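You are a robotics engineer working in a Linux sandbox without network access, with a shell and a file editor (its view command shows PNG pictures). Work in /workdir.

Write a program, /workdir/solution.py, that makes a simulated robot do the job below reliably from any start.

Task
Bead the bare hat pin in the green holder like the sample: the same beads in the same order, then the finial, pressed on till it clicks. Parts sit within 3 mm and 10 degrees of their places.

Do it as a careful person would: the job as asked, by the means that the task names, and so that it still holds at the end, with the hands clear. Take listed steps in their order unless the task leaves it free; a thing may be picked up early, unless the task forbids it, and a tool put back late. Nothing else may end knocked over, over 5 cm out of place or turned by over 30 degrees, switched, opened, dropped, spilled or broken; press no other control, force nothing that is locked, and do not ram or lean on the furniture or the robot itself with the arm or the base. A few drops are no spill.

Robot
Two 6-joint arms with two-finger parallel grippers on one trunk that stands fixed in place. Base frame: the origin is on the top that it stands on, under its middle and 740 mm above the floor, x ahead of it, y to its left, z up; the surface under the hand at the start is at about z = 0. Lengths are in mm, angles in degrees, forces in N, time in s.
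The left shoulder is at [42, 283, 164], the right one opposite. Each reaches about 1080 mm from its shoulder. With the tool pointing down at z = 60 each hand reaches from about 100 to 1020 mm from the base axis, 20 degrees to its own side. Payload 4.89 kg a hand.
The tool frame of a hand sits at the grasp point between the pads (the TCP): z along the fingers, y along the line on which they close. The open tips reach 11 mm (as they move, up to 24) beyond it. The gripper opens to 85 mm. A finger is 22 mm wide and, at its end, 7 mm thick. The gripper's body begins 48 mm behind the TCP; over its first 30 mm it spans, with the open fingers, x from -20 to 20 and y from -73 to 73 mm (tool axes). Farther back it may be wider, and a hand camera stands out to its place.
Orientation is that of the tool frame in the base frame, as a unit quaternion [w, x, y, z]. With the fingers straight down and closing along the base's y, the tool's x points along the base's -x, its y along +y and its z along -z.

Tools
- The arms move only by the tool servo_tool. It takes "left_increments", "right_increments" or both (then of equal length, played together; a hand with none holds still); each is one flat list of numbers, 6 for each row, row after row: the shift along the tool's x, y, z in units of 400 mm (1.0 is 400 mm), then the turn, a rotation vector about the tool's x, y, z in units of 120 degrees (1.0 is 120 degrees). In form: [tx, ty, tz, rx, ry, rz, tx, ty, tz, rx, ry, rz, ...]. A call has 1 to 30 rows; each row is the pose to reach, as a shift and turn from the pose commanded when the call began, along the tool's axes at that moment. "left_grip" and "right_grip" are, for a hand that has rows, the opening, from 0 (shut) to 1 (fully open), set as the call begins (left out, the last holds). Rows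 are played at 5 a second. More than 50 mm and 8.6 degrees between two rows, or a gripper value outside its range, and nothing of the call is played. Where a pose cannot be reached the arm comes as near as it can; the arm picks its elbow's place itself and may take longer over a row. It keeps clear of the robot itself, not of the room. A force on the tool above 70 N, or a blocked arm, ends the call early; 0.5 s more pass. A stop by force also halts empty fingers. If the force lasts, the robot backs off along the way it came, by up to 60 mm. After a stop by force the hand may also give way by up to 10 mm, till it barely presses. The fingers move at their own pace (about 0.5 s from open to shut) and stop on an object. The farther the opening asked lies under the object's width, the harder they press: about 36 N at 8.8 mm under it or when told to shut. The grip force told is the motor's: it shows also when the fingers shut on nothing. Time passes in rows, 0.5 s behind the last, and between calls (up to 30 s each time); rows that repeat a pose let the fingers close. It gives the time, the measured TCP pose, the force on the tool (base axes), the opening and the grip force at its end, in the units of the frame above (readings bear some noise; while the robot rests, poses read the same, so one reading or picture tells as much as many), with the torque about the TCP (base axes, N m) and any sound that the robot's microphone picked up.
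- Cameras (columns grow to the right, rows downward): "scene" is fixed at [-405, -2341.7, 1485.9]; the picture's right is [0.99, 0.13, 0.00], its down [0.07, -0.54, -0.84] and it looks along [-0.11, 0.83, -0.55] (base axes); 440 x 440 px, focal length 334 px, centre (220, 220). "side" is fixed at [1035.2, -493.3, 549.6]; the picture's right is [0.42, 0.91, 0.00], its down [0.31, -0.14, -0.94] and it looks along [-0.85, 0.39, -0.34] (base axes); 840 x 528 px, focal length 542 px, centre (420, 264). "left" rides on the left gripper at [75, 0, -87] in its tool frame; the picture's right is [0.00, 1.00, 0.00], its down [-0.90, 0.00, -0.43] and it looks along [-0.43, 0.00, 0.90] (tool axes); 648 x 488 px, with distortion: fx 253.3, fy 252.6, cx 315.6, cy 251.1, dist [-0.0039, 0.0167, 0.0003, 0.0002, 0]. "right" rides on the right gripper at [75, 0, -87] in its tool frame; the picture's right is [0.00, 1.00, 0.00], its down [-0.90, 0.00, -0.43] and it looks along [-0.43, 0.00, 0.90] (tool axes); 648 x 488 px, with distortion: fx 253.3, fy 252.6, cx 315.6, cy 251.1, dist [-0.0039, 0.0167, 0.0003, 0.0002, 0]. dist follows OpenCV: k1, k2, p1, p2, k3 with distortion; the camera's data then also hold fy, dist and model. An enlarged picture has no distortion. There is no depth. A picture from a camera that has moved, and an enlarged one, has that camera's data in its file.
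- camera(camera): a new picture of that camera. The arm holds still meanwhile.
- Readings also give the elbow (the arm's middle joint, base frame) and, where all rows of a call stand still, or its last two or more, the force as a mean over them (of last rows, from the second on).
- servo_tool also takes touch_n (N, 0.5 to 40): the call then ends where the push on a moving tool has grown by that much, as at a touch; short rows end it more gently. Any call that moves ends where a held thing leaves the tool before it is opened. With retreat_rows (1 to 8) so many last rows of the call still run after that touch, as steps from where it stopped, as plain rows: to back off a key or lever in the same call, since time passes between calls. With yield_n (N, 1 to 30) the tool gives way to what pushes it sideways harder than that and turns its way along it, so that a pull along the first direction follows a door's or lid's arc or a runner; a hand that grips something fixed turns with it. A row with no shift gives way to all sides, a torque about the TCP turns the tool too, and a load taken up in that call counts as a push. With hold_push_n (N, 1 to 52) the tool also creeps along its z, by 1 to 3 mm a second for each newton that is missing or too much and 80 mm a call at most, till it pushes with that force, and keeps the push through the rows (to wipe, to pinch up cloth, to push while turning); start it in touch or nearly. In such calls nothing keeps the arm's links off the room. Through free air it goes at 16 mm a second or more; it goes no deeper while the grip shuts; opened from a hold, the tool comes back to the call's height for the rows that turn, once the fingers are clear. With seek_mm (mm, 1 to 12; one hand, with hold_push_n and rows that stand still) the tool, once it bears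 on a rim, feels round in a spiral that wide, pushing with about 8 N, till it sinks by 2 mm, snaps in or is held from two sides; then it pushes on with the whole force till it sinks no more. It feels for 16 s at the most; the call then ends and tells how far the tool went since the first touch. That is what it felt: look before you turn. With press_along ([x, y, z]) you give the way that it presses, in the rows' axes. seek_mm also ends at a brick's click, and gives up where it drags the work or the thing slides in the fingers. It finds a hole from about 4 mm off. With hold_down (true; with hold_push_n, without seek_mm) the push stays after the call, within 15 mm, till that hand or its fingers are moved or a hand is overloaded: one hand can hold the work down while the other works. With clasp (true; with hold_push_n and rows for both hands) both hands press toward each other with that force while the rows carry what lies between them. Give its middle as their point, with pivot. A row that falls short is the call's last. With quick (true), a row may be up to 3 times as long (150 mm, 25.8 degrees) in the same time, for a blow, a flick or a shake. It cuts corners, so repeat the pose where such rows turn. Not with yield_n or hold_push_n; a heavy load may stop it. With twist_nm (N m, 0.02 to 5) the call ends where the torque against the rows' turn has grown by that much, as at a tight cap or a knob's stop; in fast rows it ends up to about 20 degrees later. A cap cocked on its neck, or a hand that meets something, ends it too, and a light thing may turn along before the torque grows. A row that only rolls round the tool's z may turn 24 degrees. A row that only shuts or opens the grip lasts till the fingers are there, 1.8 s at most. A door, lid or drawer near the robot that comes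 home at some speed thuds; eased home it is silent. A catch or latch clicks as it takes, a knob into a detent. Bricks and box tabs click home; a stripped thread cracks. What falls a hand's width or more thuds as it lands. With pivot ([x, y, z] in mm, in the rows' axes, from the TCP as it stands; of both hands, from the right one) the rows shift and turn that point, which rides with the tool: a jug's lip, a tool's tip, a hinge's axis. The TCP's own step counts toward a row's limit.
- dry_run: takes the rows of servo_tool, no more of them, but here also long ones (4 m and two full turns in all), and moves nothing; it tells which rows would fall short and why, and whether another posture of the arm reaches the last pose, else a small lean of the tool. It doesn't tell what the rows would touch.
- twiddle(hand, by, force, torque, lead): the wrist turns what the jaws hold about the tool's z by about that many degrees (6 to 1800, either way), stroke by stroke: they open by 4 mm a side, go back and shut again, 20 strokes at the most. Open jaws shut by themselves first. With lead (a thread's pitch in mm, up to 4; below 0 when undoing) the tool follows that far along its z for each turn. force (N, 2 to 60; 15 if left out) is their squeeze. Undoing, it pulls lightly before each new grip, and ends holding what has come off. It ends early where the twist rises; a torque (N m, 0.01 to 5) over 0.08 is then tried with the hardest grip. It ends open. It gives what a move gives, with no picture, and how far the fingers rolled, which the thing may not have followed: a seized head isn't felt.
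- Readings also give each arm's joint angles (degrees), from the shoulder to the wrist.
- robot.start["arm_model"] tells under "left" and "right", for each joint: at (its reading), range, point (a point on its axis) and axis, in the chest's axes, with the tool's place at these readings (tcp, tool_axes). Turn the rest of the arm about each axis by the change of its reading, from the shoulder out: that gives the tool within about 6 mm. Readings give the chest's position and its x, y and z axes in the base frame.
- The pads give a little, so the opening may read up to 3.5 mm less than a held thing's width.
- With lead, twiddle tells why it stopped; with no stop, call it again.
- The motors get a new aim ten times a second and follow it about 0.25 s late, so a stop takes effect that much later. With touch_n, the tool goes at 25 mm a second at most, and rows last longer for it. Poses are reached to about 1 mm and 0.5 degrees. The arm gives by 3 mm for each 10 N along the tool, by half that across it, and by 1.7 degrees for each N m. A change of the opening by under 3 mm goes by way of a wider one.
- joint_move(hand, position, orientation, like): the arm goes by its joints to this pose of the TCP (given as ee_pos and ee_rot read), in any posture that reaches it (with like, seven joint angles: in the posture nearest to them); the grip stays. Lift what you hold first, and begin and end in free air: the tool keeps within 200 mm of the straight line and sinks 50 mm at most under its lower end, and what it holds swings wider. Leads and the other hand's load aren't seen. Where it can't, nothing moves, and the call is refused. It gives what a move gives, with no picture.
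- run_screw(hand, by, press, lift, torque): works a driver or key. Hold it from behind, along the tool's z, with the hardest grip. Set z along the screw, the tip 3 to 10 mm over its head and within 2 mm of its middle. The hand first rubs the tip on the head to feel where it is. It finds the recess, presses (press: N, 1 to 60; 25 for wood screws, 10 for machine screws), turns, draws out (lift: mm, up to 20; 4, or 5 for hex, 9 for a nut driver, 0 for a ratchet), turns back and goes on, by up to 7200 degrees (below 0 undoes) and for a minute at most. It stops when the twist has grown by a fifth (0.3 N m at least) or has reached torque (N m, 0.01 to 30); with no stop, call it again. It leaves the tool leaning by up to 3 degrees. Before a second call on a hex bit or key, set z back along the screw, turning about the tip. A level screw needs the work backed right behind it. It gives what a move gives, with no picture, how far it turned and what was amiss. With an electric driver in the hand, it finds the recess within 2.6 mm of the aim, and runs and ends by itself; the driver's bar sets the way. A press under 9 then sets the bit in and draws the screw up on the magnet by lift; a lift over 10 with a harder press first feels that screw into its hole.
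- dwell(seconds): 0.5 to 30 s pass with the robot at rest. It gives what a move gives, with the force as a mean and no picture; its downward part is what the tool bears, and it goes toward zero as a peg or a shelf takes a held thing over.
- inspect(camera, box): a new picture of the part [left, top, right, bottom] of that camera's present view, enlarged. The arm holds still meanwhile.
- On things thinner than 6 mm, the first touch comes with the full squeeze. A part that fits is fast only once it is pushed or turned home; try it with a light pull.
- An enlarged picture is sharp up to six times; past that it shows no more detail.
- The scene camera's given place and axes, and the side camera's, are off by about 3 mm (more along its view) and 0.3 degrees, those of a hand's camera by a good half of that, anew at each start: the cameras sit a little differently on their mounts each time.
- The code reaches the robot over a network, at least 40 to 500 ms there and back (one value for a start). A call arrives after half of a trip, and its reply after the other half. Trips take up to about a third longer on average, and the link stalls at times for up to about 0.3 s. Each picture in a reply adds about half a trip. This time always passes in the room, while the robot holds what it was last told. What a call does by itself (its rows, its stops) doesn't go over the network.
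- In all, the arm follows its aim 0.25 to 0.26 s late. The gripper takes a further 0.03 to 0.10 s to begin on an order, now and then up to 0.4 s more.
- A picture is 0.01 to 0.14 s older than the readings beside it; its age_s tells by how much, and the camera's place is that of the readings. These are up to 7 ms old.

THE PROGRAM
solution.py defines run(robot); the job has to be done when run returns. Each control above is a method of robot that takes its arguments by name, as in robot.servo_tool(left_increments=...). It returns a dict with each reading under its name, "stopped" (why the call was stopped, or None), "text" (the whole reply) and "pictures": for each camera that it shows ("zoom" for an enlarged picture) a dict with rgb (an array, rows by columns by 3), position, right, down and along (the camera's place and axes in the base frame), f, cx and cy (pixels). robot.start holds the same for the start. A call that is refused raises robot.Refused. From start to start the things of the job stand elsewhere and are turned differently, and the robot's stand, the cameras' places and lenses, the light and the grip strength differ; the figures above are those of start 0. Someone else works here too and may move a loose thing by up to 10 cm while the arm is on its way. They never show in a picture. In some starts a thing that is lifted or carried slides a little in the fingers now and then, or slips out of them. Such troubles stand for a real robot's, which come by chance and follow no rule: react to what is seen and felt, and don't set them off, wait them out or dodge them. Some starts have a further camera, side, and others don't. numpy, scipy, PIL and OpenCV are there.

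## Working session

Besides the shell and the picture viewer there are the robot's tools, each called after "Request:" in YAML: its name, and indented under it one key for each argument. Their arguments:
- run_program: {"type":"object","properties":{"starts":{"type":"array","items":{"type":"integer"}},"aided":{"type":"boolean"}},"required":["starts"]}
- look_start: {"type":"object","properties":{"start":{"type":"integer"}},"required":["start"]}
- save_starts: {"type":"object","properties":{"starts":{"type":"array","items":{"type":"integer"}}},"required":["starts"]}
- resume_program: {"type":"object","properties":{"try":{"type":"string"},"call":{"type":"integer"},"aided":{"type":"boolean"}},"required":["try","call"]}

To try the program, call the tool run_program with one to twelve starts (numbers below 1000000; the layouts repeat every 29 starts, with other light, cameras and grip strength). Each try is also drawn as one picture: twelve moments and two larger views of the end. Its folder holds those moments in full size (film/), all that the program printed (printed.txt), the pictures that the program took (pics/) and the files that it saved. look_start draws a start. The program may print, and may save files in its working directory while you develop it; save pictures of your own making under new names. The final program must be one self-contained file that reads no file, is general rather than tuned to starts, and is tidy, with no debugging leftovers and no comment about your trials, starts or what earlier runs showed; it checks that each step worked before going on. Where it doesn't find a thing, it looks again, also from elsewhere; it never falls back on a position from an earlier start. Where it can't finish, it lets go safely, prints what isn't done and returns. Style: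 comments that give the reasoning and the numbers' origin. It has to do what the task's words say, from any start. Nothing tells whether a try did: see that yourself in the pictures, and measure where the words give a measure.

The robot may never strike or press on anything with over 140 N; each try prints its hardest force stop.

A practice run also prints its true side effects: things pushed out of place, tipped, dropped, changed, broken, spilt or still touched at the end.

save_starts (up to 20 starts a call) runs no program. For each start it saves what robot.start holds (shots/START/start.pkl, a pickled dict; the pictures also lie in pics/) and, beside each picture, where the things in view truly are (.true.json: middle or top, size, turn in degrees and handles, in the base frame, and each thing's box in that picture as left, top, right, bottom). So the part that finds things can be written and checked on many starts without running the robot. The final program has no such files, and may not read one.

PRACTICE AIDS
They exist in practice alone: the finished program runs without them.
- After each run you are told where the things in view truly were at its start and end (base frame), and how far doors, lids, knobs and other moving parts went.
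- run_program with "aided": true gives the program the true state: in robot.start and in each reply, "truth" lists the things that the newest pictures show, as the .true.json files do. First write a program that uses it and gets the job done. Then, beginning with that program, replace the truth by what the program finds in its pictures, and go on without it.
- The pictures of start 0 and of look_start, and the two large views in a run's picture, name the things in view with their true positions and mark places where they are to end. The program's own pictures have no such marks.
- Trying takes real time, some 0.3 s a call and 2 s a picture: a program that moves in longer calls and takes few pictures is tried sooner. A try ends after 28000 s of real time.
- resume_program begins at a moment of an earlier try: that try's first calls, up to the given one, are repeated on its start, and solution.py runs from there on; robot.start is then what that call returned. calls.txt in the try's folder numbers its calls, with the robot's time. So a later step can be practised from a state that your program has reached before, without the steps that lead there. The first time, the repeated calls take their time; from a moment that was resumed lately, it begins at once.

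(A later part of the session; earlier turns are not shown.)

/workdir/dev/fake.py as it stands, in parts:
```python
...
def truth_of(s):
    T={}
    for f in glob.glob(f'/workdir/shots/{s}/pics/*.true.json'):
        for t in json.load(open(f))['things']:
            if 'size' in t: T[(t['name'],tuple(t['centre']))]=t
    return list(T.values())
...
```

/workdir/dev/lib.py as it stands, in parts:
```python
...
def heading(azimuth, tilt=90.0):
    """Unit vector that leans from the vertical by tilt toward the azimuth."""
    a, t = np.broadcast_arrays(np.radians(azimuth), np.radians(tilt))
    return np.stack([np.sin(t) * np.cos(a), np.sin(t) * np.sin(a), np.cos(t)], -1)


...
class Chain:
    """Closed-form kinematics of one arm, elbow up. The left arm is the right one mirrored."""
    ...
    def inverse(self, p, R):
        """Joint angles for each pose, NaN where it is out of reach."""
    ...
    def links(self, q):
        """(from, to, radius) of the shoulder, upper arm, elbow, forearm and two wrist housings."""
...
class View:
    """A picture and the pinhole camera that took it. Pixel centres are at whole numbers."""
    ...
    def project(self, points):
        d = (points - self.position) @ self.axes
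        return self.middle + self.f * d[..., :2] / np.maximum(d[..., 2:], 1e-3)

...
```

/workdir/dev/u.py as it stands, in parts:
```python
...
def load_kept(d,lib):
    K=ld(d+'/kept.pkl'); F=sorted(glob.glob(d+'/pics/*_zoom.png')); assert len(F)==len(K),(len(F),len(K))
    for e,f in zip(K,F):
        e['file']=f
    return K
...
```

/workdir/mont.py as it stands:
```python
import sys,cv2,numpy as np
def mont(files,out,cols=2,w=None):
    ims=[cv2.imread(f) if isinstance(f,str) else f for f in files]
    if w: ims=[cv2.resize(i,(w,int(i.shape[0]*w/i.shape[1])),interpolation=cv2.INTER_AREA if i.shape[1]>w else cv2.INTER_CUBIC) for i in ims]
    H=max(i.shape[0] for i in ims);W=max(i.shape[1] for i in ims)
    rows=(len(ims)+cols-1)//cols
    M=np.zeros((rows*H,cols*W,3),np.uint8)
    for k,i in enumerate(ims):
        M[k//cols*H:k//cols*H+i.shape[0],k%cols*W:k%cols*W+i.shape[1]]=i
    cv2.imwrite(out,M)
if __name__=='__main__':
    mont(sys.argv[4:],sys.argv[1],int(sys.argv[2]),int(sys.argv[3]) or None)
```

```bash
cd /workdir; for s in 117 129 131 126; do echo == $s; grep -n -A6 'FAULT drop.*gold' runs/023_start$s/log.txt | grep -v play | cut -c1-170; grep 'on pin' runs/023_start$s/log.txt | tail -8 | cut -c1-150; done; grep -B12 -A3 'TROUBLE the left arm did not' runs/023_start126/log.txt | cut -c1-330; grep -B4 -A3 'TROUBLE the right arm did not' runs/023_start116/log.txt | cut -c1-330
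```

```text
== 117
133:[22 54s] FAULT drop at the pin gold wheel bead [256.5 -59.7 223.1]
136-[22 54s] TROUBLE the gold wheel bead slipped out of the fingers
138-[23 54s]    on pin 89.4305570250383 [0.5 0.  0.  0.  0.  0.  0.  0. ]
[32 64s]    on pin 119.4305570250383 [0. 0. 0. 0. 0. 0. 0. 0.]
[33 64s]    on pin 119.4305570250383 [0. 0. 0. 0. 0. 0. 0. 0.]
[34 65s]    on pin 119.4305570250383 [0.   0.   0.15 0.   0.   0.   0.   0.  ]
[45 84s]    on pin 119.4305570250383 [0.   0.   0.26 0.   0.   0.   0.   0.  ]
[50 91s]    on pin 137.4305570250383 [0.   0.   0.   0.32 0.   0.   0.   0.  ]
[55 98s]    on pin 153.4305570250383 [0.   0.   0.   0.   0.41 0.   0.   0.  ]
[60 104s]    on pin 167.4305570250383 [0.46 0.   0.   0.   0.   0.   0.   0.  ]
[65 109s]    finial on pin 0.91
== 129
132:[22 53s] FAULT drop on the way gold wheel bead [336.  128.3 261.2]
135-[22 53s] TROUBLE the gold wheel bead slipped out of the fingers
137-[23 54s]    on pin 88.83769025774609 [0.36 0.   0.   0.   0.   0.   0.   0.  ]
[19 49s]    on pin 147.5 [0.   0.   0.   0.38 0.   0.   0.   0.  ]
[19 49s]    on pin 163.5 [0.   0.   0.   0.   0.33 0.   0.   0.  ]
[19 49s]    on pin 177.5 [0. 0. 0. 0. 0. 0. 0. 0.]
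[23 54s]    on pin 88.83769025774609 [0.36 0.   0.   0.   0.   0.   0.   0.  ]
[32 64s]    on pin 98.83769025774609 [0.   0.34 0.   0.   0.   0.   0.   0.  ]
[36 68s]    on pin 118.83769025774609 [0. 0. 0. 0. 0. 0. 0. 0.]
[37 68s]    on pin 118.83769025774609 [0.   0.   0.08 0.   0.   0.   0.   0.  ]
[38 68s]    on pin 118.83769025774609 [0.   0.   0.05 0.   0.   0.   0.   0.  ]
== 131
132:[22 55s] FAULT drop on the way gold wheel bead [154.3  -2.9 240.2]
135-[22 55s] TROUBLE the gold wheel bead slipped out of the fingers
137-[23 55s]    on pin 89.2031247422251 [0.35 0.   0.   0.   0.   0.   0.   0.  ]
[19 48s]    on pin 147.5 [0.   0.   0.   0.35 0.   0.   0.   0.  ]
[19 48s]    on pin 163.5 [0.   0.   0.   0.   0.33 0.   0.   0.  ]
[19 48s]    on pin 177.5 [0. 0. 0. 0. 0. 0. 0. 0.]
[23 55s]    on pin 89.2031247422251 [0.35 0.   0.   0.   0.   0.   0.   0.  ]
[28 64s]    on pin 99.2031247422251 [0.  0.4 0.  0.  0.  0.  0.  0. ]
[33 69s]    on pin 119.2031247422251 [0.   0.   0.18 0.   0.   0.   0.   0.  ]
[34 69s]    on pin 119.2031247422251 [0.   0.   0.13 0.   0.   0.   0.   0.  ]
[35 69s]    on pin 119.2031247422251 [0.   0.   0.14 0.   0.   0.   0.   0.  ]
== 126
131:[22 54s] FAULT drop at the pin gold wheel bead [ 308.6 -104.2  223.3]
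134-[22 54s] TROUBLE the gold wheel bead slipped out of the fingers
136-[23 54s]    on pin 89.19551193272537 [0.31 0.   0.   0.   0.   0.   0.   0.  ]
[19 48s]    on pin 129.5 [0.   0.   0.28 0.   0.   0.   0.   0.  ]
[19 48s]    on pin 147.5 [0.   0.   0.   0.37 0.   0.   0.   0.  ]
[19 48s]    on pin 163.5 [0.   0.   0.   0.   0.37 0.   0.   0.  ]
[19 48s]    on pin 177.5 [0. 0. 0. 0. 0. 0. 0. 0.]
[23 54s]    on pin 89.19551193272537 [0.31 0.   0.   0.   0.   0.   0.   0.  ]
[34 65s]    on pin 99.19551193272537 [0.09 0.   0.   0.   0.   0.   0.   0.  ]
[35 65s]    on pin 99.19551193272537 [0.   0.   0.09 0.   0.   0.   0.   0.  ]
[36 65s]    on pin 99.19551193272537 [0.   0.   0.11 0.   0.   0.   0.   0.  ]
[83 99s]    spot purple faceted bead [(0.81, [267.0, -20.0, 8.0])]
[83 99s]    spot red round bead [(0.83, [324.0, -337.0, 22.0])]
[83 100s]    spot orange barrel bead [(0.19, [403.0, -241.0, 13.0]), (0.17, [262.0, -308.0, 20.0])]
[83 100s]    spot blue cube bead [(0.67, [380.0, 99.0, 19.0])]
[83 101s]       play right 28 miss [ 0.56 -0.36  0.16] [ 0.2  -0.16  0.06] force [-0.3  0.6  0.7]   
[83 101s]       play right 28 miss [0.14 1.18 1.6 ] [-0.19 -0.37 -0.28] force [ 0.2 -0.8  0.5]   
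[83 101s]       play right 8 miss [ 0.38 -0.79  0.42] [ 0.13 -0.09 -0.08] force [ 0.  -1.  -0.3]   
[83 101s]       play left 28 miss [ 0.08 -0.78  0.67] [-0.16  0.15  0.02] force [-0.6  0.4  0.8]   
[83 101s]       play left 28 miss [ 0.04 -0.66 -0.35] [ 0.08 -0.11  0.07] force [-0.3  0.   0.5]   
[83 101s]       play left 7 miss [-0.4  -0.7  -1.04] [-0.21  0.01  0.17] force [-0.1  0.3 -0.7]   
[84 101s]       play left 11 miss [-0.2   0.2  -0.34] [ 0.04 -0.02  0.13] force [ 0.6  0.  -0.5]   
[85 101s]       play left 14 miss [  7.91 -18.36   0.61] [-0.76  2.42  1.44] force [-0.1  0.1 -0.4] stopped in row 12 (left hand): the arm was blocked (forearm on something outside); the commanded pose is now the measured one  
[85 101s] TROUBLE the left arm did not reach its pose (stopped in row 12 (left hand): the arm was blocked (forearm on something outside); the commanded pose is now the measured one)
[85 101s]       play left 16 miss [ 0.16  0.63 -0.35] [-0.06 -0.08  0.04] force [ 1.  -0.5  0. ]   
[86 101s]       play left 12 miss [ 0.67 -0.39  1.15] [-0.06 -0.08  0.04] force [ 0.  -0.7  1. ]   
[87 101s]       play left 5 miss [ 0.67 -0.49  0.15] [-0.06 -0.08  0.04] force [ 0.4 -0.2 -0.4]   
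[24 50s]    on pin 89.33978006935115 [0.83 0.   0.   0.   0.   0.   0.   0.  ]
[24 51s]       play right 9 miss [-0.14  0.04 -0.51] [-0.09  0.24  0.03] force [-0.1  0.8  0.2]   
[25 51s]    measure teal barrel bead 1 [ 250.61 -316.04   19.77] 0 [0.92 0.89 0.98]
[25 51s]       play right 15 miss [-3.4  10.08  3.76] [-0.29  0.06  7.95] force [ 0.8 -0.1  0.3]  SHORT 
[25 51s] TROUBLE the right arm did not reach its pose (it fell short)
[25 51s]       play right 17 miss [ 0.4 -0.8  0.3] [-0.11  0.11  0.23] force [ 0.3  0.2 -0.1]   
[27 51s]       play right 12 miss [-1.4  0.7  0.7] [-0.11  0.11  0.23] force [ 0.4 -0.6  0. ]   
[29 52s]       play right 12 miss [-1.3 -0.7 -2.7] [0.   0.11 0.23] force [0.  0.  0.3]   
```

```bash
cd /workdir; cat dev/show.py dev/rec.py dev/p00_dbg.py; ls runs/023_start126 | head -20
```

```text
# show.py run idx... : montage of kept pictures (1-based as in log)
from u import *
import lib
d='/workdir/runs/'+sys.argv[1]; K=load_kept(d,lib)
ims=[]
for i in sys.argv[2:]:
    im=cv2.resize(cv2.imread(K[int(i)-1]['file']),(432,325),interpolation=cv2.INTER_AREA); cv2.putText(im,i,(5,20),0,0.7,(0,255,255),2); ims.append(im)
while len(ims)%3: ims.append(ims[0]*0)
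cv2.imwrite('/tmp/m.png',np.vstack([np.hstack(ims[k:k+3]) for k in range(0,len(ims),3)]))
from fake import *
import re
def runs(pat='0{14,15,21}'):
    out=[]
    for d in sorted(glob.glob('/workdir/runs/*_start*')):
        n,s=map(int,re.match(r'.*/(\d+)_start(\d+)',d).groups())
        if n in (14,15) or n>=21:
            try: K=load_kept(d,lib)
            except Exception: continue
            if len(K)>17: out.append((n,s,d,K))
    return out
def thing(s,name):
    return [t for t in truth_of(s%29) if t['name']==name]
class _A: pass
def gain_of(K):
    a=_A(); a.gain=np.ones(3); lib.Arm.balance(a,[view_of(e,lib) for e in K[:8]]); return a.gain
def bview(e,g,mount=None):
    v=view_of(e,lib,mount); v.rgb=np.uint8(np.minimum(v.rgb*g,255)); return v
import pickle, time, numpy as np  #DBG
np.set_printoptions(precision=2, suppress=True, linewidth=200)  #DBG
KEPT, LOG = [], open('log.txt', 'w')  #DBG
def note(*a): print(f'[{len(KEPT)} {time.process_time():.0f}s]', *a, file=LOG, flush=True)  #DBG
def keep(arm, v):  #DBG
    KEPT.append(dict(side=arm.side, cam=(v.position, v.axes, v.f, *v.middle), mount=arm.mount, gain=arm.gain, p=arm.p, R=arm.R, w=arm.width))  #DBG
    pickle.dump(KEPT, open('kept.pkl', 'wb'))  #DBG
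calls.txt
film
film.png
kept.pkl
log.txt
pics
printed.txt
solution.py
```

```bash
cd /workdir/dev; python3 show.py 023_start117 23 27 32 45 60 65; cp /tmp/m.png /tmp/m1.png; python3 show.py 023_start129 23 32 36 37 40 41; cp /tmp/m.png /tmp/m2.png; python3 show.py 023_start126 83 84 85 86 87 88; cp /tmp/m.png /tmp/m3.png; cd ..; for s in 117 118 121 123 134; do grep -A14 'FAULT finial let go' runs/023_start$s/log.txt | cut -c1-200 | tail -9; echo; done
```

```text
[64 109s] TROUBLE the finial slipped out of the fingers
[64 109s]       play right 8 miss [0.2  0.01 0.66] [-0.15  0.09 -0.02] force [-0.1 -0.6 -0.4]   
[65 109s]    finial on pin 0.91
[65 109s]       play right 4 miss [ 0.19 -0.    0.54] [-0.14  0.09 -0.02] force [0.5 0.  0.1]   
[65 109s]       play right 8 miss [ 0.18 -0.28  0.69] [ 0.   -0.34  0.  ] force [ 1.  -1.   0.2]   
[65 109s]       play right 23 miss [0.18 0.32 4.99] [ 0.11 -0.45  0.  ] force [-0.4  1.2 11.9]   snap
[65 109s]       play right 6 miss [-0.52 -0.18  0.39] [-0.23  0.01  0.  ] force [ 0.3  0.5 -0.4]   
[65 109s]       play right 10 miss [-0.8 -0.5  0.1] [-0.23  0.    0.  ] force [-0.3 -0.3  0.5]   
[66 109s]       play right 28 miss [-0.01  0.45 -0.08] [-0.04 -0.03 -0.06] force [ 0.   0.6 -0.9]   

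[74 111s] TROUBLE the finial slipped out of the fingers
[74 111s]       play right 9 miss [ 0.37 -0.63  0.4 ] [ 0.15 -0.02 -0.08] force [ 0.1  0.6 -0.4]   
[75 111s]    finial on pin 0.83
[75 111s]       play right 4 miss [ 0.35 -0.6   0.4 ] [ 0.14 -0.02 -0.08] force [-0.3 -0.5 -0.2]   
[75 111s]       play right 8 miss [ 0.7   0.29 -0.37] [-0.11  0.    0.11] force [0.9 0.2 0.9]   
[75 111s]       play right 22 miss [0.6  0.79 4.23] [-0.11 -0.23  0.11] force [-0.6 -0.4  9. ]   snap
[75 111s]       play right 6 miss [-0.2  -0.61  0.03] [-0.11 -0.    0.11] force [-0.3  0.7 -0.3]   
[75 111s]       play right 8 miss [-0.2  0.2 -0.2] [-0.11  0.    0.11] force [0.  0.8 0.9]   
[76 111s]       play right 28 miss [-0.34 -0.07 -0.14] [-0.18 -0.18  0.19] force [0.9 0.3 0.1]   

[73 111s] TROUBLE the finial slipped out of the fingers
[73 111s]       play right 7 miss [-0.57 -0.34  0.04] [-0.16  0.03  0.03] force [0.3 0.3 0.2]   
[74 111s]    finial on pin 0.85
[74 111s]       play right 4 miss [-0.55 -0.34  0.04] [-0.16  0.03  0.03] force [-0.5  0.2 -0.8]   
[74 111s]       play right 22 miss [-0.25  0.42  0.57] [ 0.11 -0.23 -0.11] force [ 0.  -0.1  0. ]   
[74 112s]       play right 23 miss [-0.05 -0.68  5.27] [ 0.11 -0.45 -0.11] force [ 0.8  1.9 12.6]   snap
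[74 112s]       play right 6 miss [-0.65 -0.28  0.37] [ 0.11 -0.22 -0.11] force [-0.1 -0.5 -0.3]   
[74 112s]       play right 8 miss [-0.8 -1.4  0.7] [ 0.11 -0.23 -0.11] force [ 0.7 -0.2  0.9]   
[75 112s]       play right 28 miss [ 1.38 -1.38  0.59] [ 0.03 -0.36  0.14] force [ 0.3 -0.7 -0.3]   

[138 209s] TROUBLE the finial slipped out of the fingers
[138 210s]       play right 27 miss [-0.06  0.58  1.05] [-0.11 -0.2  -0.06] force [0.9 0.  0.1]   
[139 210s]    finial on pin 0.83
[139 210s]       play right 4 miss [0.05 0.55 1.01] [-0.03 -0.11 -0.04] force [ 0.  -0.1  0.7]   
[139 210s]       play right 17 miss [-0.24  0.59 -0.02] [-0.11 -0.11 -0.11] force [0.2 0.2 1. ]   
[139 210s]       play right 22 miss [0.16 0.09 5.08] [-0.11 -0.34  0.  ] force [0.4 0.3 9.6]   snap
[139 210s]       play right 6 miss [ 0.26 -0.11  0.08] [-0.11 -0.11  0.  ] force [ 0.  -0.7  0.5]   
[139 210s]       play right 8 miss [ 0.4  0.4 -0.7] [-0.11 -0.11  0.  ] force [-0.4  0.1 -0.4]   
[140 210s]       play right 28 miss [0.42 0.05 2.16] [-0.   -0.39 -0.18] force [-0.4 -0.3 -0.1]   

[74 127s] TROUBLE the finial slipped out of the fingers
[74 127s]       play right 9 miss [-1.38 -0.08 -0.34] [0.07 0.02 0.12] force [ 1.4 -0.2 -1. ]   
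[75 127s]    finial on pin 0.9
[75 127s]       play right 4 miss [-1.31 -0.08 -0.42] [0.05 0.13 0.13] force [-0.4  0.   0.2]   
[75 127s]       play right 8 miss [ 0.33 -0.74 -0.61] [ 0.11 -0.11  0.  ] force [-0.3 -0.4 -0.1]   
[75 127s]       play right 22 miss [0.23 0.86 5.19] [ 0.22 -0.23 -0.  ] force [-0.1  0.5 12. ]   snap
[75 127s]       play right 6 miss [-1.97  0.26 -0.41] [ 0.11 -0.11 -0.  ] force [-1.3  0.1 -0.7]   
[75 127s]       play right 11 miss [ 1.1  0.  -2. ] [ 0.11 -0.11  0.  ] force [ 0.   0.4 -0.1]   
[76 127s]       play right 28 miss [-1.5   0.58 -0.84] [ 0.11 -0.38  0.19] force [-0.3 -1.2 -0.6]   
```

View /tmp/m1.png

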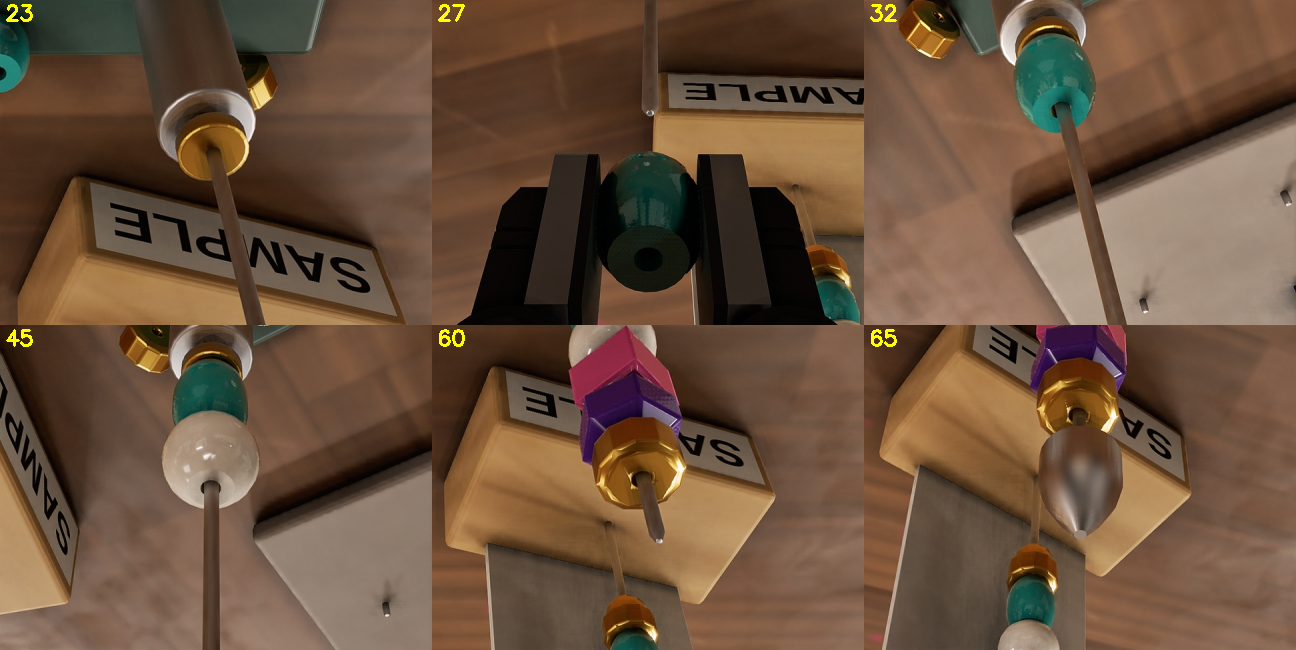

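View /tmp/m3.png

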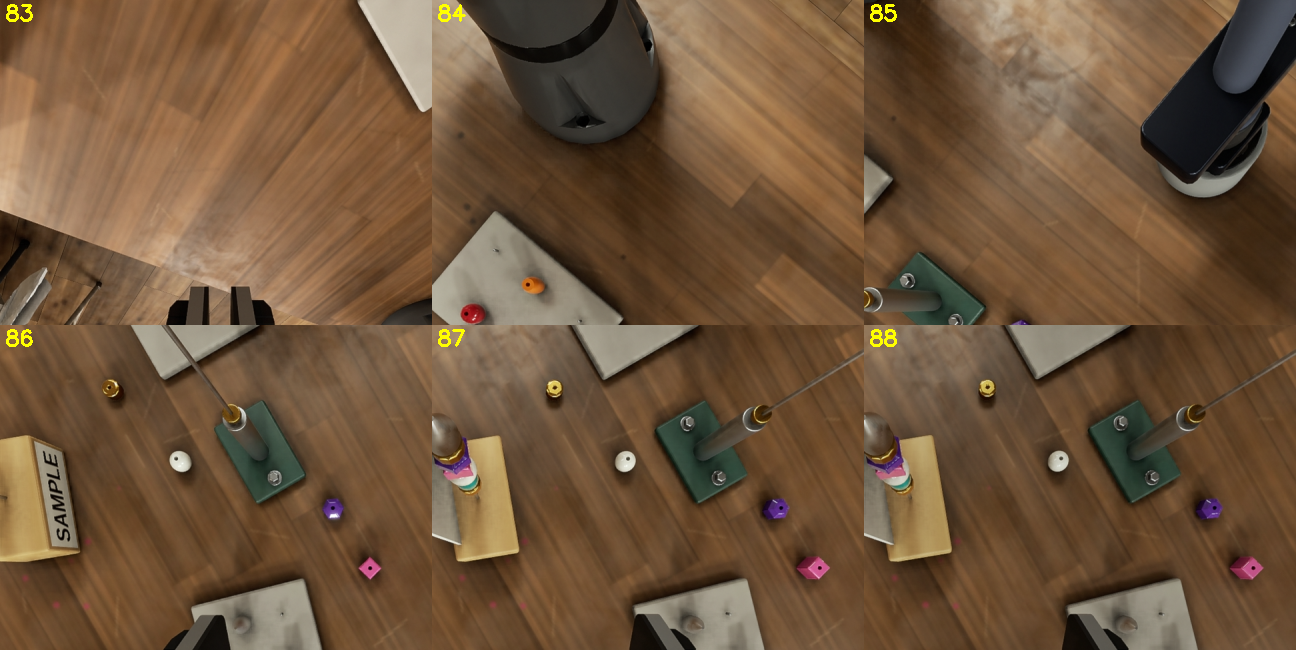

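```bash
cd /workdir/dev; cat u.py fake.py | head -80; python3 - <<'E'
from rec import *
import collections
for t in truth_of(10): print({k:(np.round(v).tolist() if k in('middle','size','top') else v) for k,v in t.items() if k not in ('box','handles')})
E
grep -n 'blocked' -B3 -A1 ../runs/023_start126/calls.txt | cut -c1-400 | head
```

```text
import pickle,numpy as np,cv2,sys,glob,json
sys.path.insert(0,'/workdir'); sys.path.insert(0,'/workdir/dev')
from mont import mont
np.set_printoptions(precision=2,suppress=True,linewidth=170)
def ld(f): return pickle.load(open(f,'rb'))
def ray(p,u,v):
    d=p['along']+p['right']*(u-p['cx'])/p['f']+p['down']*(v-p['cy'])/p.get('fy',p['f']); return d/np.linalg.norm(d)
def hit(p,u,v,n,P):
    d=ray(p,u,v);n=np.array(n,float); return p['position']+d*((np.array(P)-p['position'])@n)/(d@n)
def load_run(d,View):
    L=ld(d+'/log.pkl')
    F=sorted(glob.glob(d+'/pics/*_zoom.png')); assert len(F)==len(L['log']),(len(F),len(L['log']))
    for e,f in zip(L['log'],F):
        e['view']=View(*e['cam'],cv2.imread(f)[...,::-1].copy())
    return L
def bgr(v): return np.ascontiguousarray(v.rgb[...,::-1])

def crop(v,P,r=18,n=180,img=None):
    c=v.project(np.asarray(P,float)); k=v.scale(np.asarray(P,float))*r/(n/2)
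    return cv2.warpAffine(bgr(v) if img is None else img,np.array([[k,0,c[0]-n/2*k],[0,k,c[1]-n/2*k]]),(n,n),flags=cv2.WARP_INVERSE_MAP|cv2.INTER_LINEAR)

def load_kept(d,lib):
    K=ld(d+'/kept.pkl'); F=sorted(glob.glob(d+'/pics/*_zoom.png')); assert len(F)==len(K),(len(F),len(K))
    for e,f in zip(K,F):
        e['file']=f
    return K
def view_of(e,lib,mount=None):
    return lib.View(*e['cam'],cv2.imread(e['file'])[...,::-1].copy()).remounted(e['mount'] if mount is None else mount)
from u import *
import lib
from lib import Rotation
def truth_of(s):
    T={}
    for f in glob.glob(f'/workdir/shots/{s}/pics/*.true.json'):
        for t in json.load(open(f))['things']:
            if 'size' in t: T[(t['name'],tuple(t['centre']))]=t
    return list(T.values())
class Fake:
    class Refused(Exception): pass
    def __init__(self,s,truth=None):
        self.start=ld(f'/workdir/shots/{s}/start.pkl'); self.start['truth']=truth or truth_of(s)
        self.ch={k:lib.Chain(self.start,k) for k in('left','right')}
        self.pose={k:(np.array(self.start[k+'_ee_pos']),lib.TOOL_DOWN) for k in self.ch}
        self.w={k:85. for k in self.ch}; self.rows=0; self.calls=0; self.pics=0
    def rep(self):
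        r=dict(stopped=None,text='')
        for k,(p,R) in self.pose.items():
            x,y,z,w=Rotation.from_matrix(R).as_quat()
            q=self.ch[k].inverse(p,R)[0]; assert not np.isnan(q).any(),(k,p)
            r.update({k+'_ee_pos':list(p),k+'_ee_rot':[w,x,y,z],k+'_joint angles':list(np.insert(q,2,0)),k+'_grip_width':self.w[k],k+'_force':[0,0,0]})
        return r
    def servo_tool(self,**kw):
        self.calls+=1
        for k in self.ch:
            if k+'_increments' in kw:
                rows=np.reshape(kw[k+'_increments'],(-1,6)); p0,R0=self.pose[k]; self.rows+=len(rows); assert len(rows)<=30
                for r in rows:
                    p,R=p0+R0@r[:3]*400,R0@Rotation.from_rotvec(np.radians(r[3:]*120)).as_matrix()
                    assert np.linalg.norm(p-self.pose[k][0])<=50 and np.linalg.norm(lib.turn_between(R,self.pose[k][1]))<=8.6
                    self.pose[k]=(p,R)
            if k+'_grip' in kw: self.w[k]=kw[k+'_grip']*85
        return self.rep()
    def inspect(self,camera,box):
        self.pics+=1
        p,R=self.pose[camera]; A=R@lib.CAMERA_AXES; s=648/(box[2]-box[0])
        return dict(pictures=dict(zoom=dict(position=p+R@lib.CAMERA_AT,right=A[:,0],down=A[:,1],along=A[:,2],f=253.3*s,cx=(315.6-box[0])*s,cy=(251.1-box[1])*s,rgb=np.zeros((488,648,3),np.uint8))))
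    def camera(self,camera): return {}
{'name': 'gold wheel bead', 'centre': [129.0, -136.0, 5.0], 'size': [18.0, 18.0, 10.0], 'yaw': 149.0, 'tilt': 0, 'foot_top_z': [0.0, 10.0]}
{'name': 'teal barrel bead', 'centre': [387.0, -121.0, 8.0], 'size': [17.0, 17.0, 20.0], 'yaw': -102.0, 'tilt': 90, 'foot_top_z': [-3.0, 20.0]}
{'name': 'white round bead', 'centre': [375.0, -140.0, 9.0], 'size': [20.0, 20.0, 18.0], 'yaw': 113.0, 'tilt': 0, 'foot_top_z': [0.0, 18.0]}
{'name': 'pink cube bead', 'centre': [262.0, 50.0, 8.0], 'size': [16.0, 16.0, 16.0], 'yaw': 106.0, 'tilt': 0, 'foot_top_z': [0.0, 16.0]}
{'name': 'purple faceted bead', 'centre': [264.0, -21.0, 7.0], 'size': [22.0, 19.0, 14.0], 'yaw': 95.0, 'tilt': 0, 'foot_top_z': [0.0, 14.0]}
{'name': 'gold wheel bead', 'centre': [400.0, -241.0, 5.0], 'size': [18.0, 18.0, 10.0], 'yaw': -78.0, 'tilt': 0, 'foot_top_z': [0.0, 10.0]}
{'name': 'pin finial', 'centre': [401.0, 35.0, 23.0], 'size': [17.0, 17.0, 26.0], 'yaw': 18.0, 'tilt': 0, 'foot_top_z': [10.0, 36.0]}
{'name': 'blue cube bead', 'centre': [377.0, 99.0, 18.0], 'size': [16.0, 16.0, 16.0], 'yaw': -106.0, 'tilt': 0, 'foot_top_z': [10.0, 26.0]}
{'name': 'bead board', 'centre': [406.0, 91.0, 8.0], 'size': [170.0, 120.0, 16.0], 'yaw': -106.0, 'tilt': 0, 'foot_top_z': [0.0, 16.0]}
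{'name': 'sample hat pin', 'centre': [523.0, -176.0, 115.0], 'size': [110.0, 60.0, 230.0], 'yaw': -110.0, 'tilt': 0, 'foot_top_z': [0.0, 230.0]}
{'name': 'bare hat pin', 'centre': [300.0, -110.0, 100.0], 'size': [14.0, 14.0, 175.0], 'yaw': -90.0, 'tilt': 0, 'foot_top_z': [12.0, 187.0]}
{'name': 'red round bead', 'centre': [320.0, -338.0, 19.0], 'size': [20.0, 20.0, 18.0], 'yaw': -90.0, 'tilt': 0, 'foot_top_z': [10.0, 28.0]}
```

View /workdir/runs/023_start126/film.png

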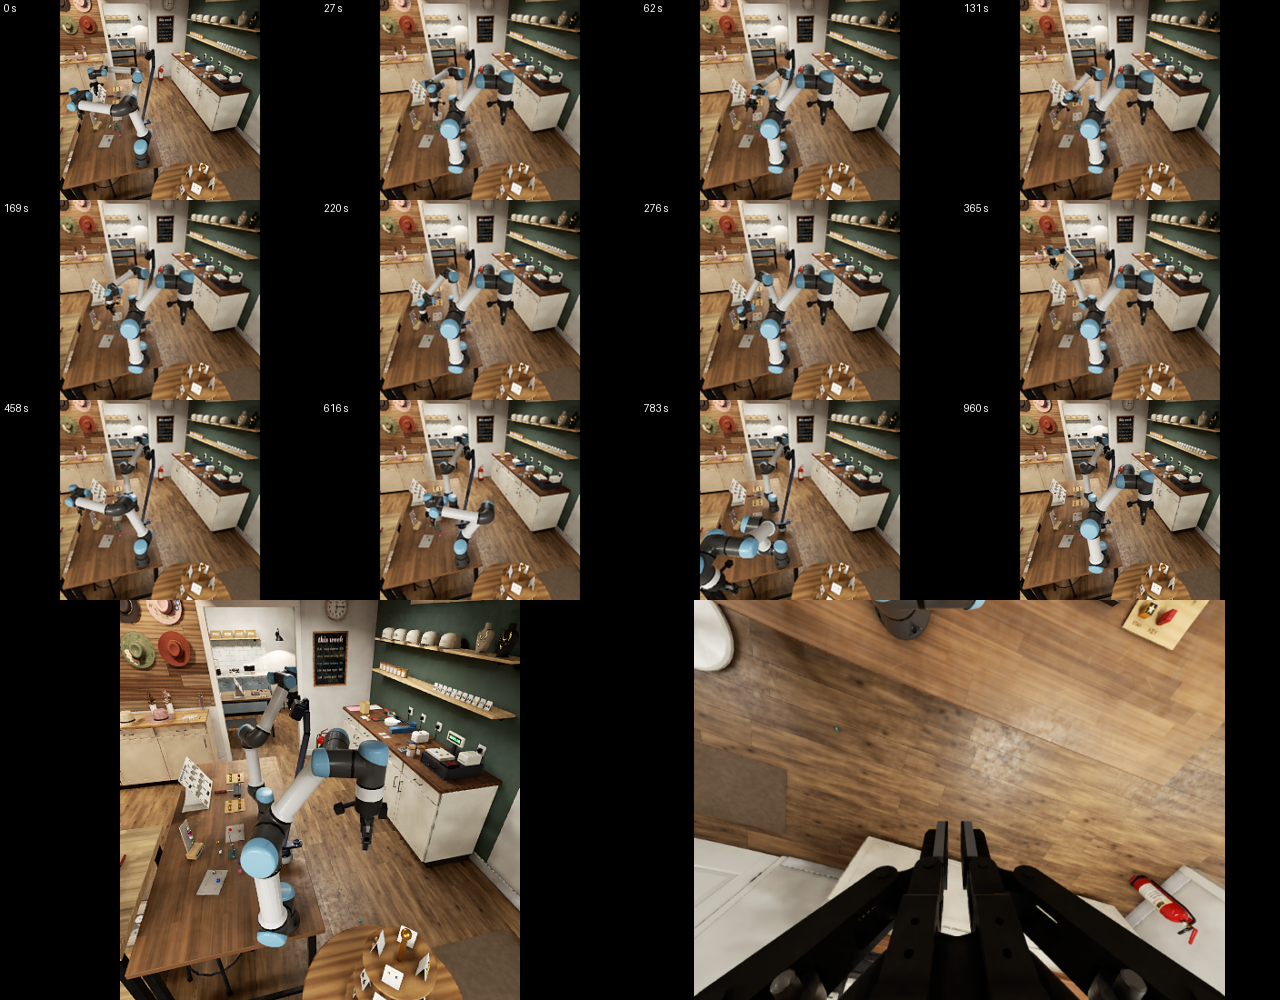

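```bash
cd /workdir/dev; head -c 600 ../runs/023_start126/calls.txt; python3 - <<'E'
from rec import *
d='/workdir/runs/023_start126'; K=load_kept(d,lib)
st=ld('/workdir/shots/10/start.pkl'); ch=lib.Chain(st,'left')
for i in range(83,88):
    e=K[i]; q=ch.inverse(e['p'],e['R']); print(i+1,e['side'],e['p'],q); 
    if e['side']=='left':
        for a,b,r in ch.links(q): print('     ',a[0],b[0],r)
print(st['pictures']['scene'].keys(), st['pictures']['scene']['position'])
E
grep -n '' ../runs/023_start126/calls.txt | sed -n '1,3p'; wc -l ../runs/023_start126/calls.txt
```

```text
1 6.5 s servo_tool
2 12.7 s servo_tool
3 15.5 s servo_tool
4 16.0 s inspect
5 16.7 s inspect
6 20.5 s servo_tool
7 21.0 s inspect
8 21.7 s inspect
9 25.6 s servo_tool
10 26.1 s inspect
11 26.9 s inspect
12 30.5 s servo_tool
13 31.0 s inspect
14 31.7 s inspect
15 43.7 s servo_tool
16 44.3 s inspect
17 55.7 s servo_tool
18 56.4 s inspect
19 60.7 s servo_tool
20 61.2 s inspect
21 65.0 s servo_tool
22 65.5 s inspect
23 68.9 s servo_tool
24 69.3 s inspect
25 72.7 s servo_tool
26 73.2 s inspect
27 77.0 s servo_tool
28 77.4 s inspect
29 81.2 s servo_tool
30 81.7 s inspect
31 89.1 s servo_tool
32 93.184 left [ 189.48 -145.94  217.27] [[ 53.06   8.4  104.25 114.28  64.9   93.57]]
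      [ 60.1 420.  164.1] [-63.04 327.43 164.1 ] 68
      [-46.97 339.5  164.1 ] [ -9.67 289.89 584.53] 56
      [ 97.4  370.38 584.53] [-25.73 277.81 584.53] 66
      [ 97.4  370.38 584.53] [314.8  81.2 433.6] 48
      [330.87  93.27 433.6 ] [207.73   0.7  433.6 ] 48
      [195.72  16.68 433.02] [267.81 -79.22 436.45] 48
85 left [189.5   75.03 217.93] [[ 30.77 -21.4  127.27  97.27  66.58  69.19]]
      [ 60.1 420.  164.1] [-18.71 287.64 164.1 ] 68
      [ -8.43 304.9  164.1 ] [-141.64  384.22  559.8 ] 56
      [-73.11 499.32 559.8 ] [-151.92  366.95  559.8 ] 66
      [-73.11 499.32 559.8 ] [250.87 306.41 452.57] 48
      [261.15 323.68 452.57] [182.34 191.31 452.57] 48
      [165.35 201.43 455.56] [267.31 140.72 437.6 ] 48
86 left [297.71  62.36 233.27] [[ 23.13 -14.02 121.59 104.54  65.2   82.49]]
      [ 60.1 420.  164.1] [ -0.42 278.34 164.1 ] 68
      [  7.47 296.81 164.1 ] [-87.18 337.25 576.44] 56
      [-34.55 460.44 576.44] [-95.07 318.77 576.44] 66
      [-34.55 460.44 576.44] [309.11 313.61 458.05] 48
      [317.   332.09 458.05] [256.48 190.43 458.05] 48
      [238.11 198.27 459.11] [348.33 151.18 452.75] 48
87 left [538.94 -77.75 234.67] [[ 26.13  24.31  79.63 102.3   65.08  85.79]]
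      [ 60.1 420.  164.1] [ -7.75 281.69 164.1 ] 68
      [  1.1  299.73 164.1 ] [158.15 222.69 551.42] 56
      [217.15 342.96 551.42] [149.3  204.65 551.42] 66
      [217.15 342.96 551.42] [558.74 175.39 457.02] 48
      [567.59 193.43 457.02] [499.74  55.12 457.02] 48
      [481.79  63.93 457.59] [589.5   11.09 454.16] 48
88 left [538.82 -77.51 233.68] [[ 26.12  24.31  79.76 102.41  65.09  85.78]]
      [ 60.1 420.  164.1] [ -7.72 281.68 164.1 ] 68
      [  1.12 299.72 164.1 ] [158.24 222.68 551.39] 56
      [217.22 342.96 551.39] [149.4  204.64 551.39] 66
      [217.22 342.96 551.39] [558.63 175.55 456.08] 48
      [567.48 193.59 456.08] [499.66  55.27 456.08] 48
      [481.71  64.07 456.66] [589.43  11.25 453.19] 48
dict_keys(['position', 'right', 'down', 'along', 'f', 'cx', 'cy', 'age_s', 'rgb']) [-1134.7   790.7  1354.9]
1:1 6.5 s servo_tool
2:2 12.7 s servo_tool
3:3 15.5 s servo_tool
324 ../runs/023_start126/calls.txt
```

```bash
cd /workdir/dev; ls ../shots; ls ../shots/10/pics; python3 - <<'E'
import cv2,numpy as np,glob
ims=[]
for s in range(29):
    f=glob.glob(f'/workdir/shots/{s}/pics/*scene.png')[0]; im=cv2.resize(cv2.imread(f),(330,330),interpolation=cv2.INTER_AREA); cv2.putText(im,str(s),(5,20),0,0.7,(0,255,255),2); ims.append(im)
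ims.append(ims[0]*0)
for k in (0,1): cv2.imwrite(f'/tmp/sc{k}.png',np.vstack([np.hstack(ims[15*k+5*j:15*k+5*j+5]) for j in range(3)]))
E
```

```text
0
1
10
11
12
13
14
15
16
17
18
19
2
20
21
22
23
24
25
26
27
28
3
4
5
6
7
8
9
000_left.json
000_left.png
000_left.true.json
000_right.json
000_right.png
000_right.true.json
000_scene.json
000_scene.png
000_scene.true.json
000_side.json
000_side.png
000_side.true.json
```

View /tmp/sc0.png

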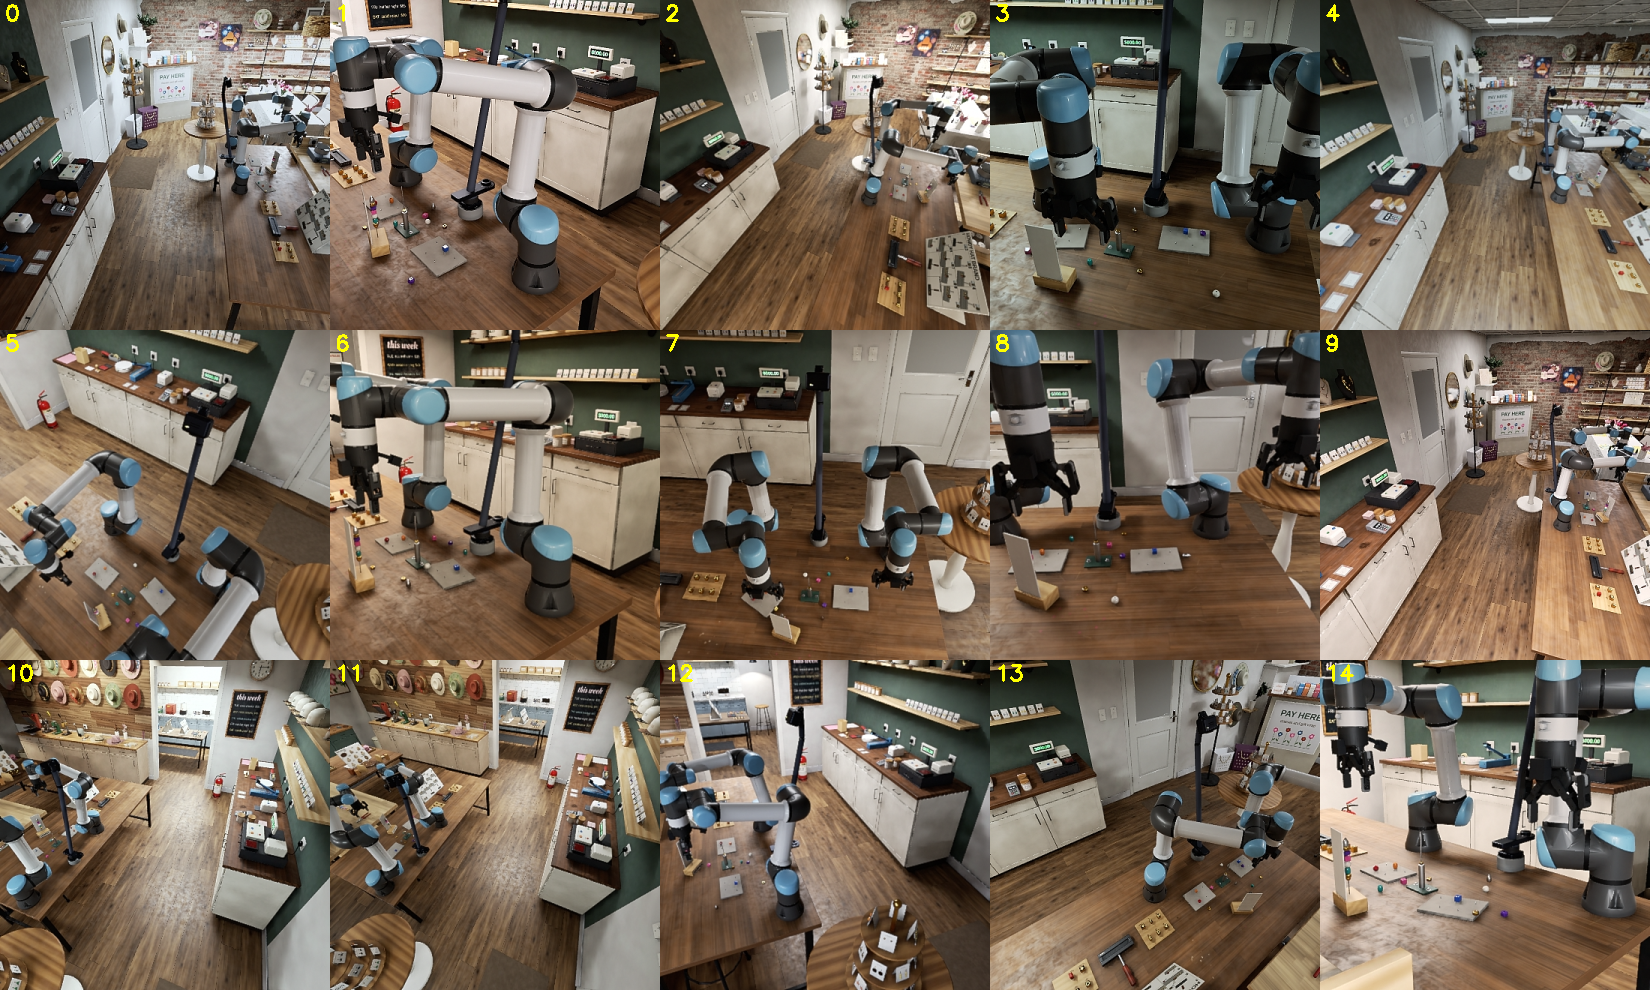

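View /tmp/sc1.png

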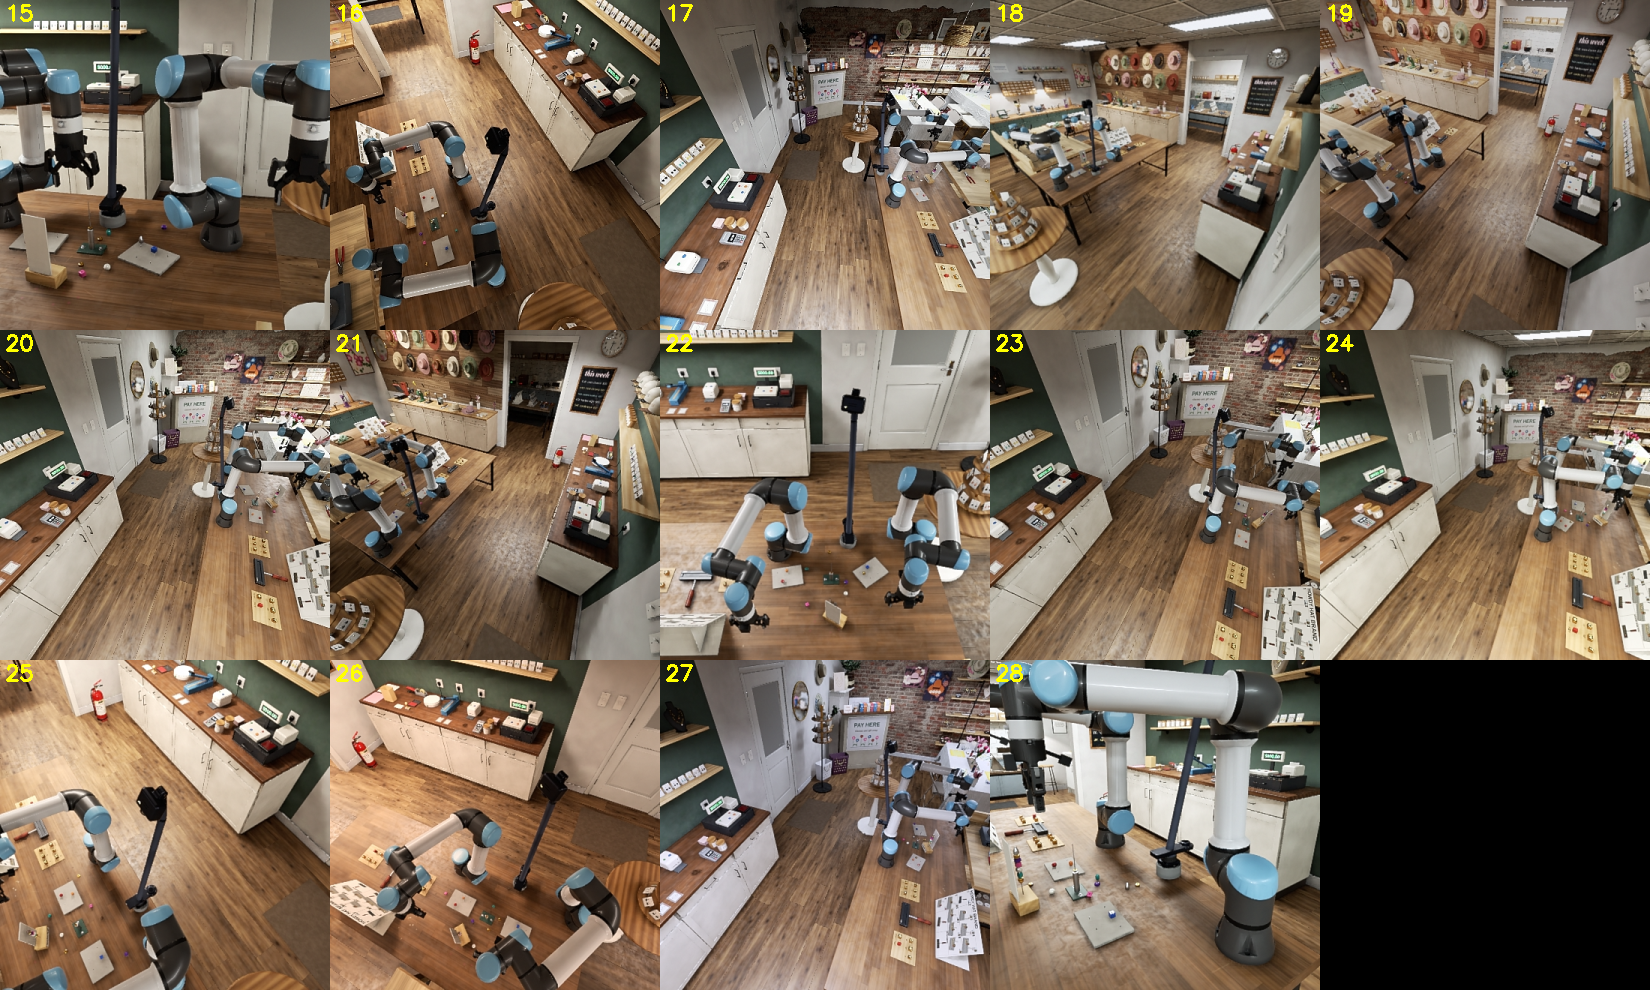

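```bash
cd /workdir/dev; python3 - <<'E'
from rec import *
ims=[]
for s,(u,v) in {0:(268,190),17:(258,195),18:(60,320),13:(380,150),12:(330,380),4:(270,190)}.items():
    p=ld(f'/workdir/shots/{s}/start.pkl')['pictures']['scene']
    V=lib.View(np.array(p['position']),np.stack([p['right'],p['down'],p['along']],1),p['f'],p['cx'],p['cy'],p['rgb'])
    k=3; im=cv2.warpAffine(bgr(V),np.array([[1/k,0,u-240/k],[0,1/k,v-240/k]]),(480,480),flags=cv2.WARP_INVERSE_MAP|cv2.INTER_CUBIC)
    def P(q): return tuple(((V.project(np.array(q,float))-(u-240/k,v-240/k))*k).astype(int))
    c=np.array([-150,1000.])
    for z,r in ((-740,200),(0,300),(200,150),(400,50)):
        pts=np.array([P(np.r_[c+r*lib.heading(a)[:2],z]) for a in range(0,361,15)]); cv2.polylines(im,[pts],0,(0,255,0),1)
    cv2.putText(im,str(s),(5,20),0,0.7,(0,255,255),2); ims.append(im)
cv2.imwrite('/tmp/m.png',np.vstack([np.hstack(ims[:3]),np.hstack(ims[3:])]))
E
```

```text
(no output)
```

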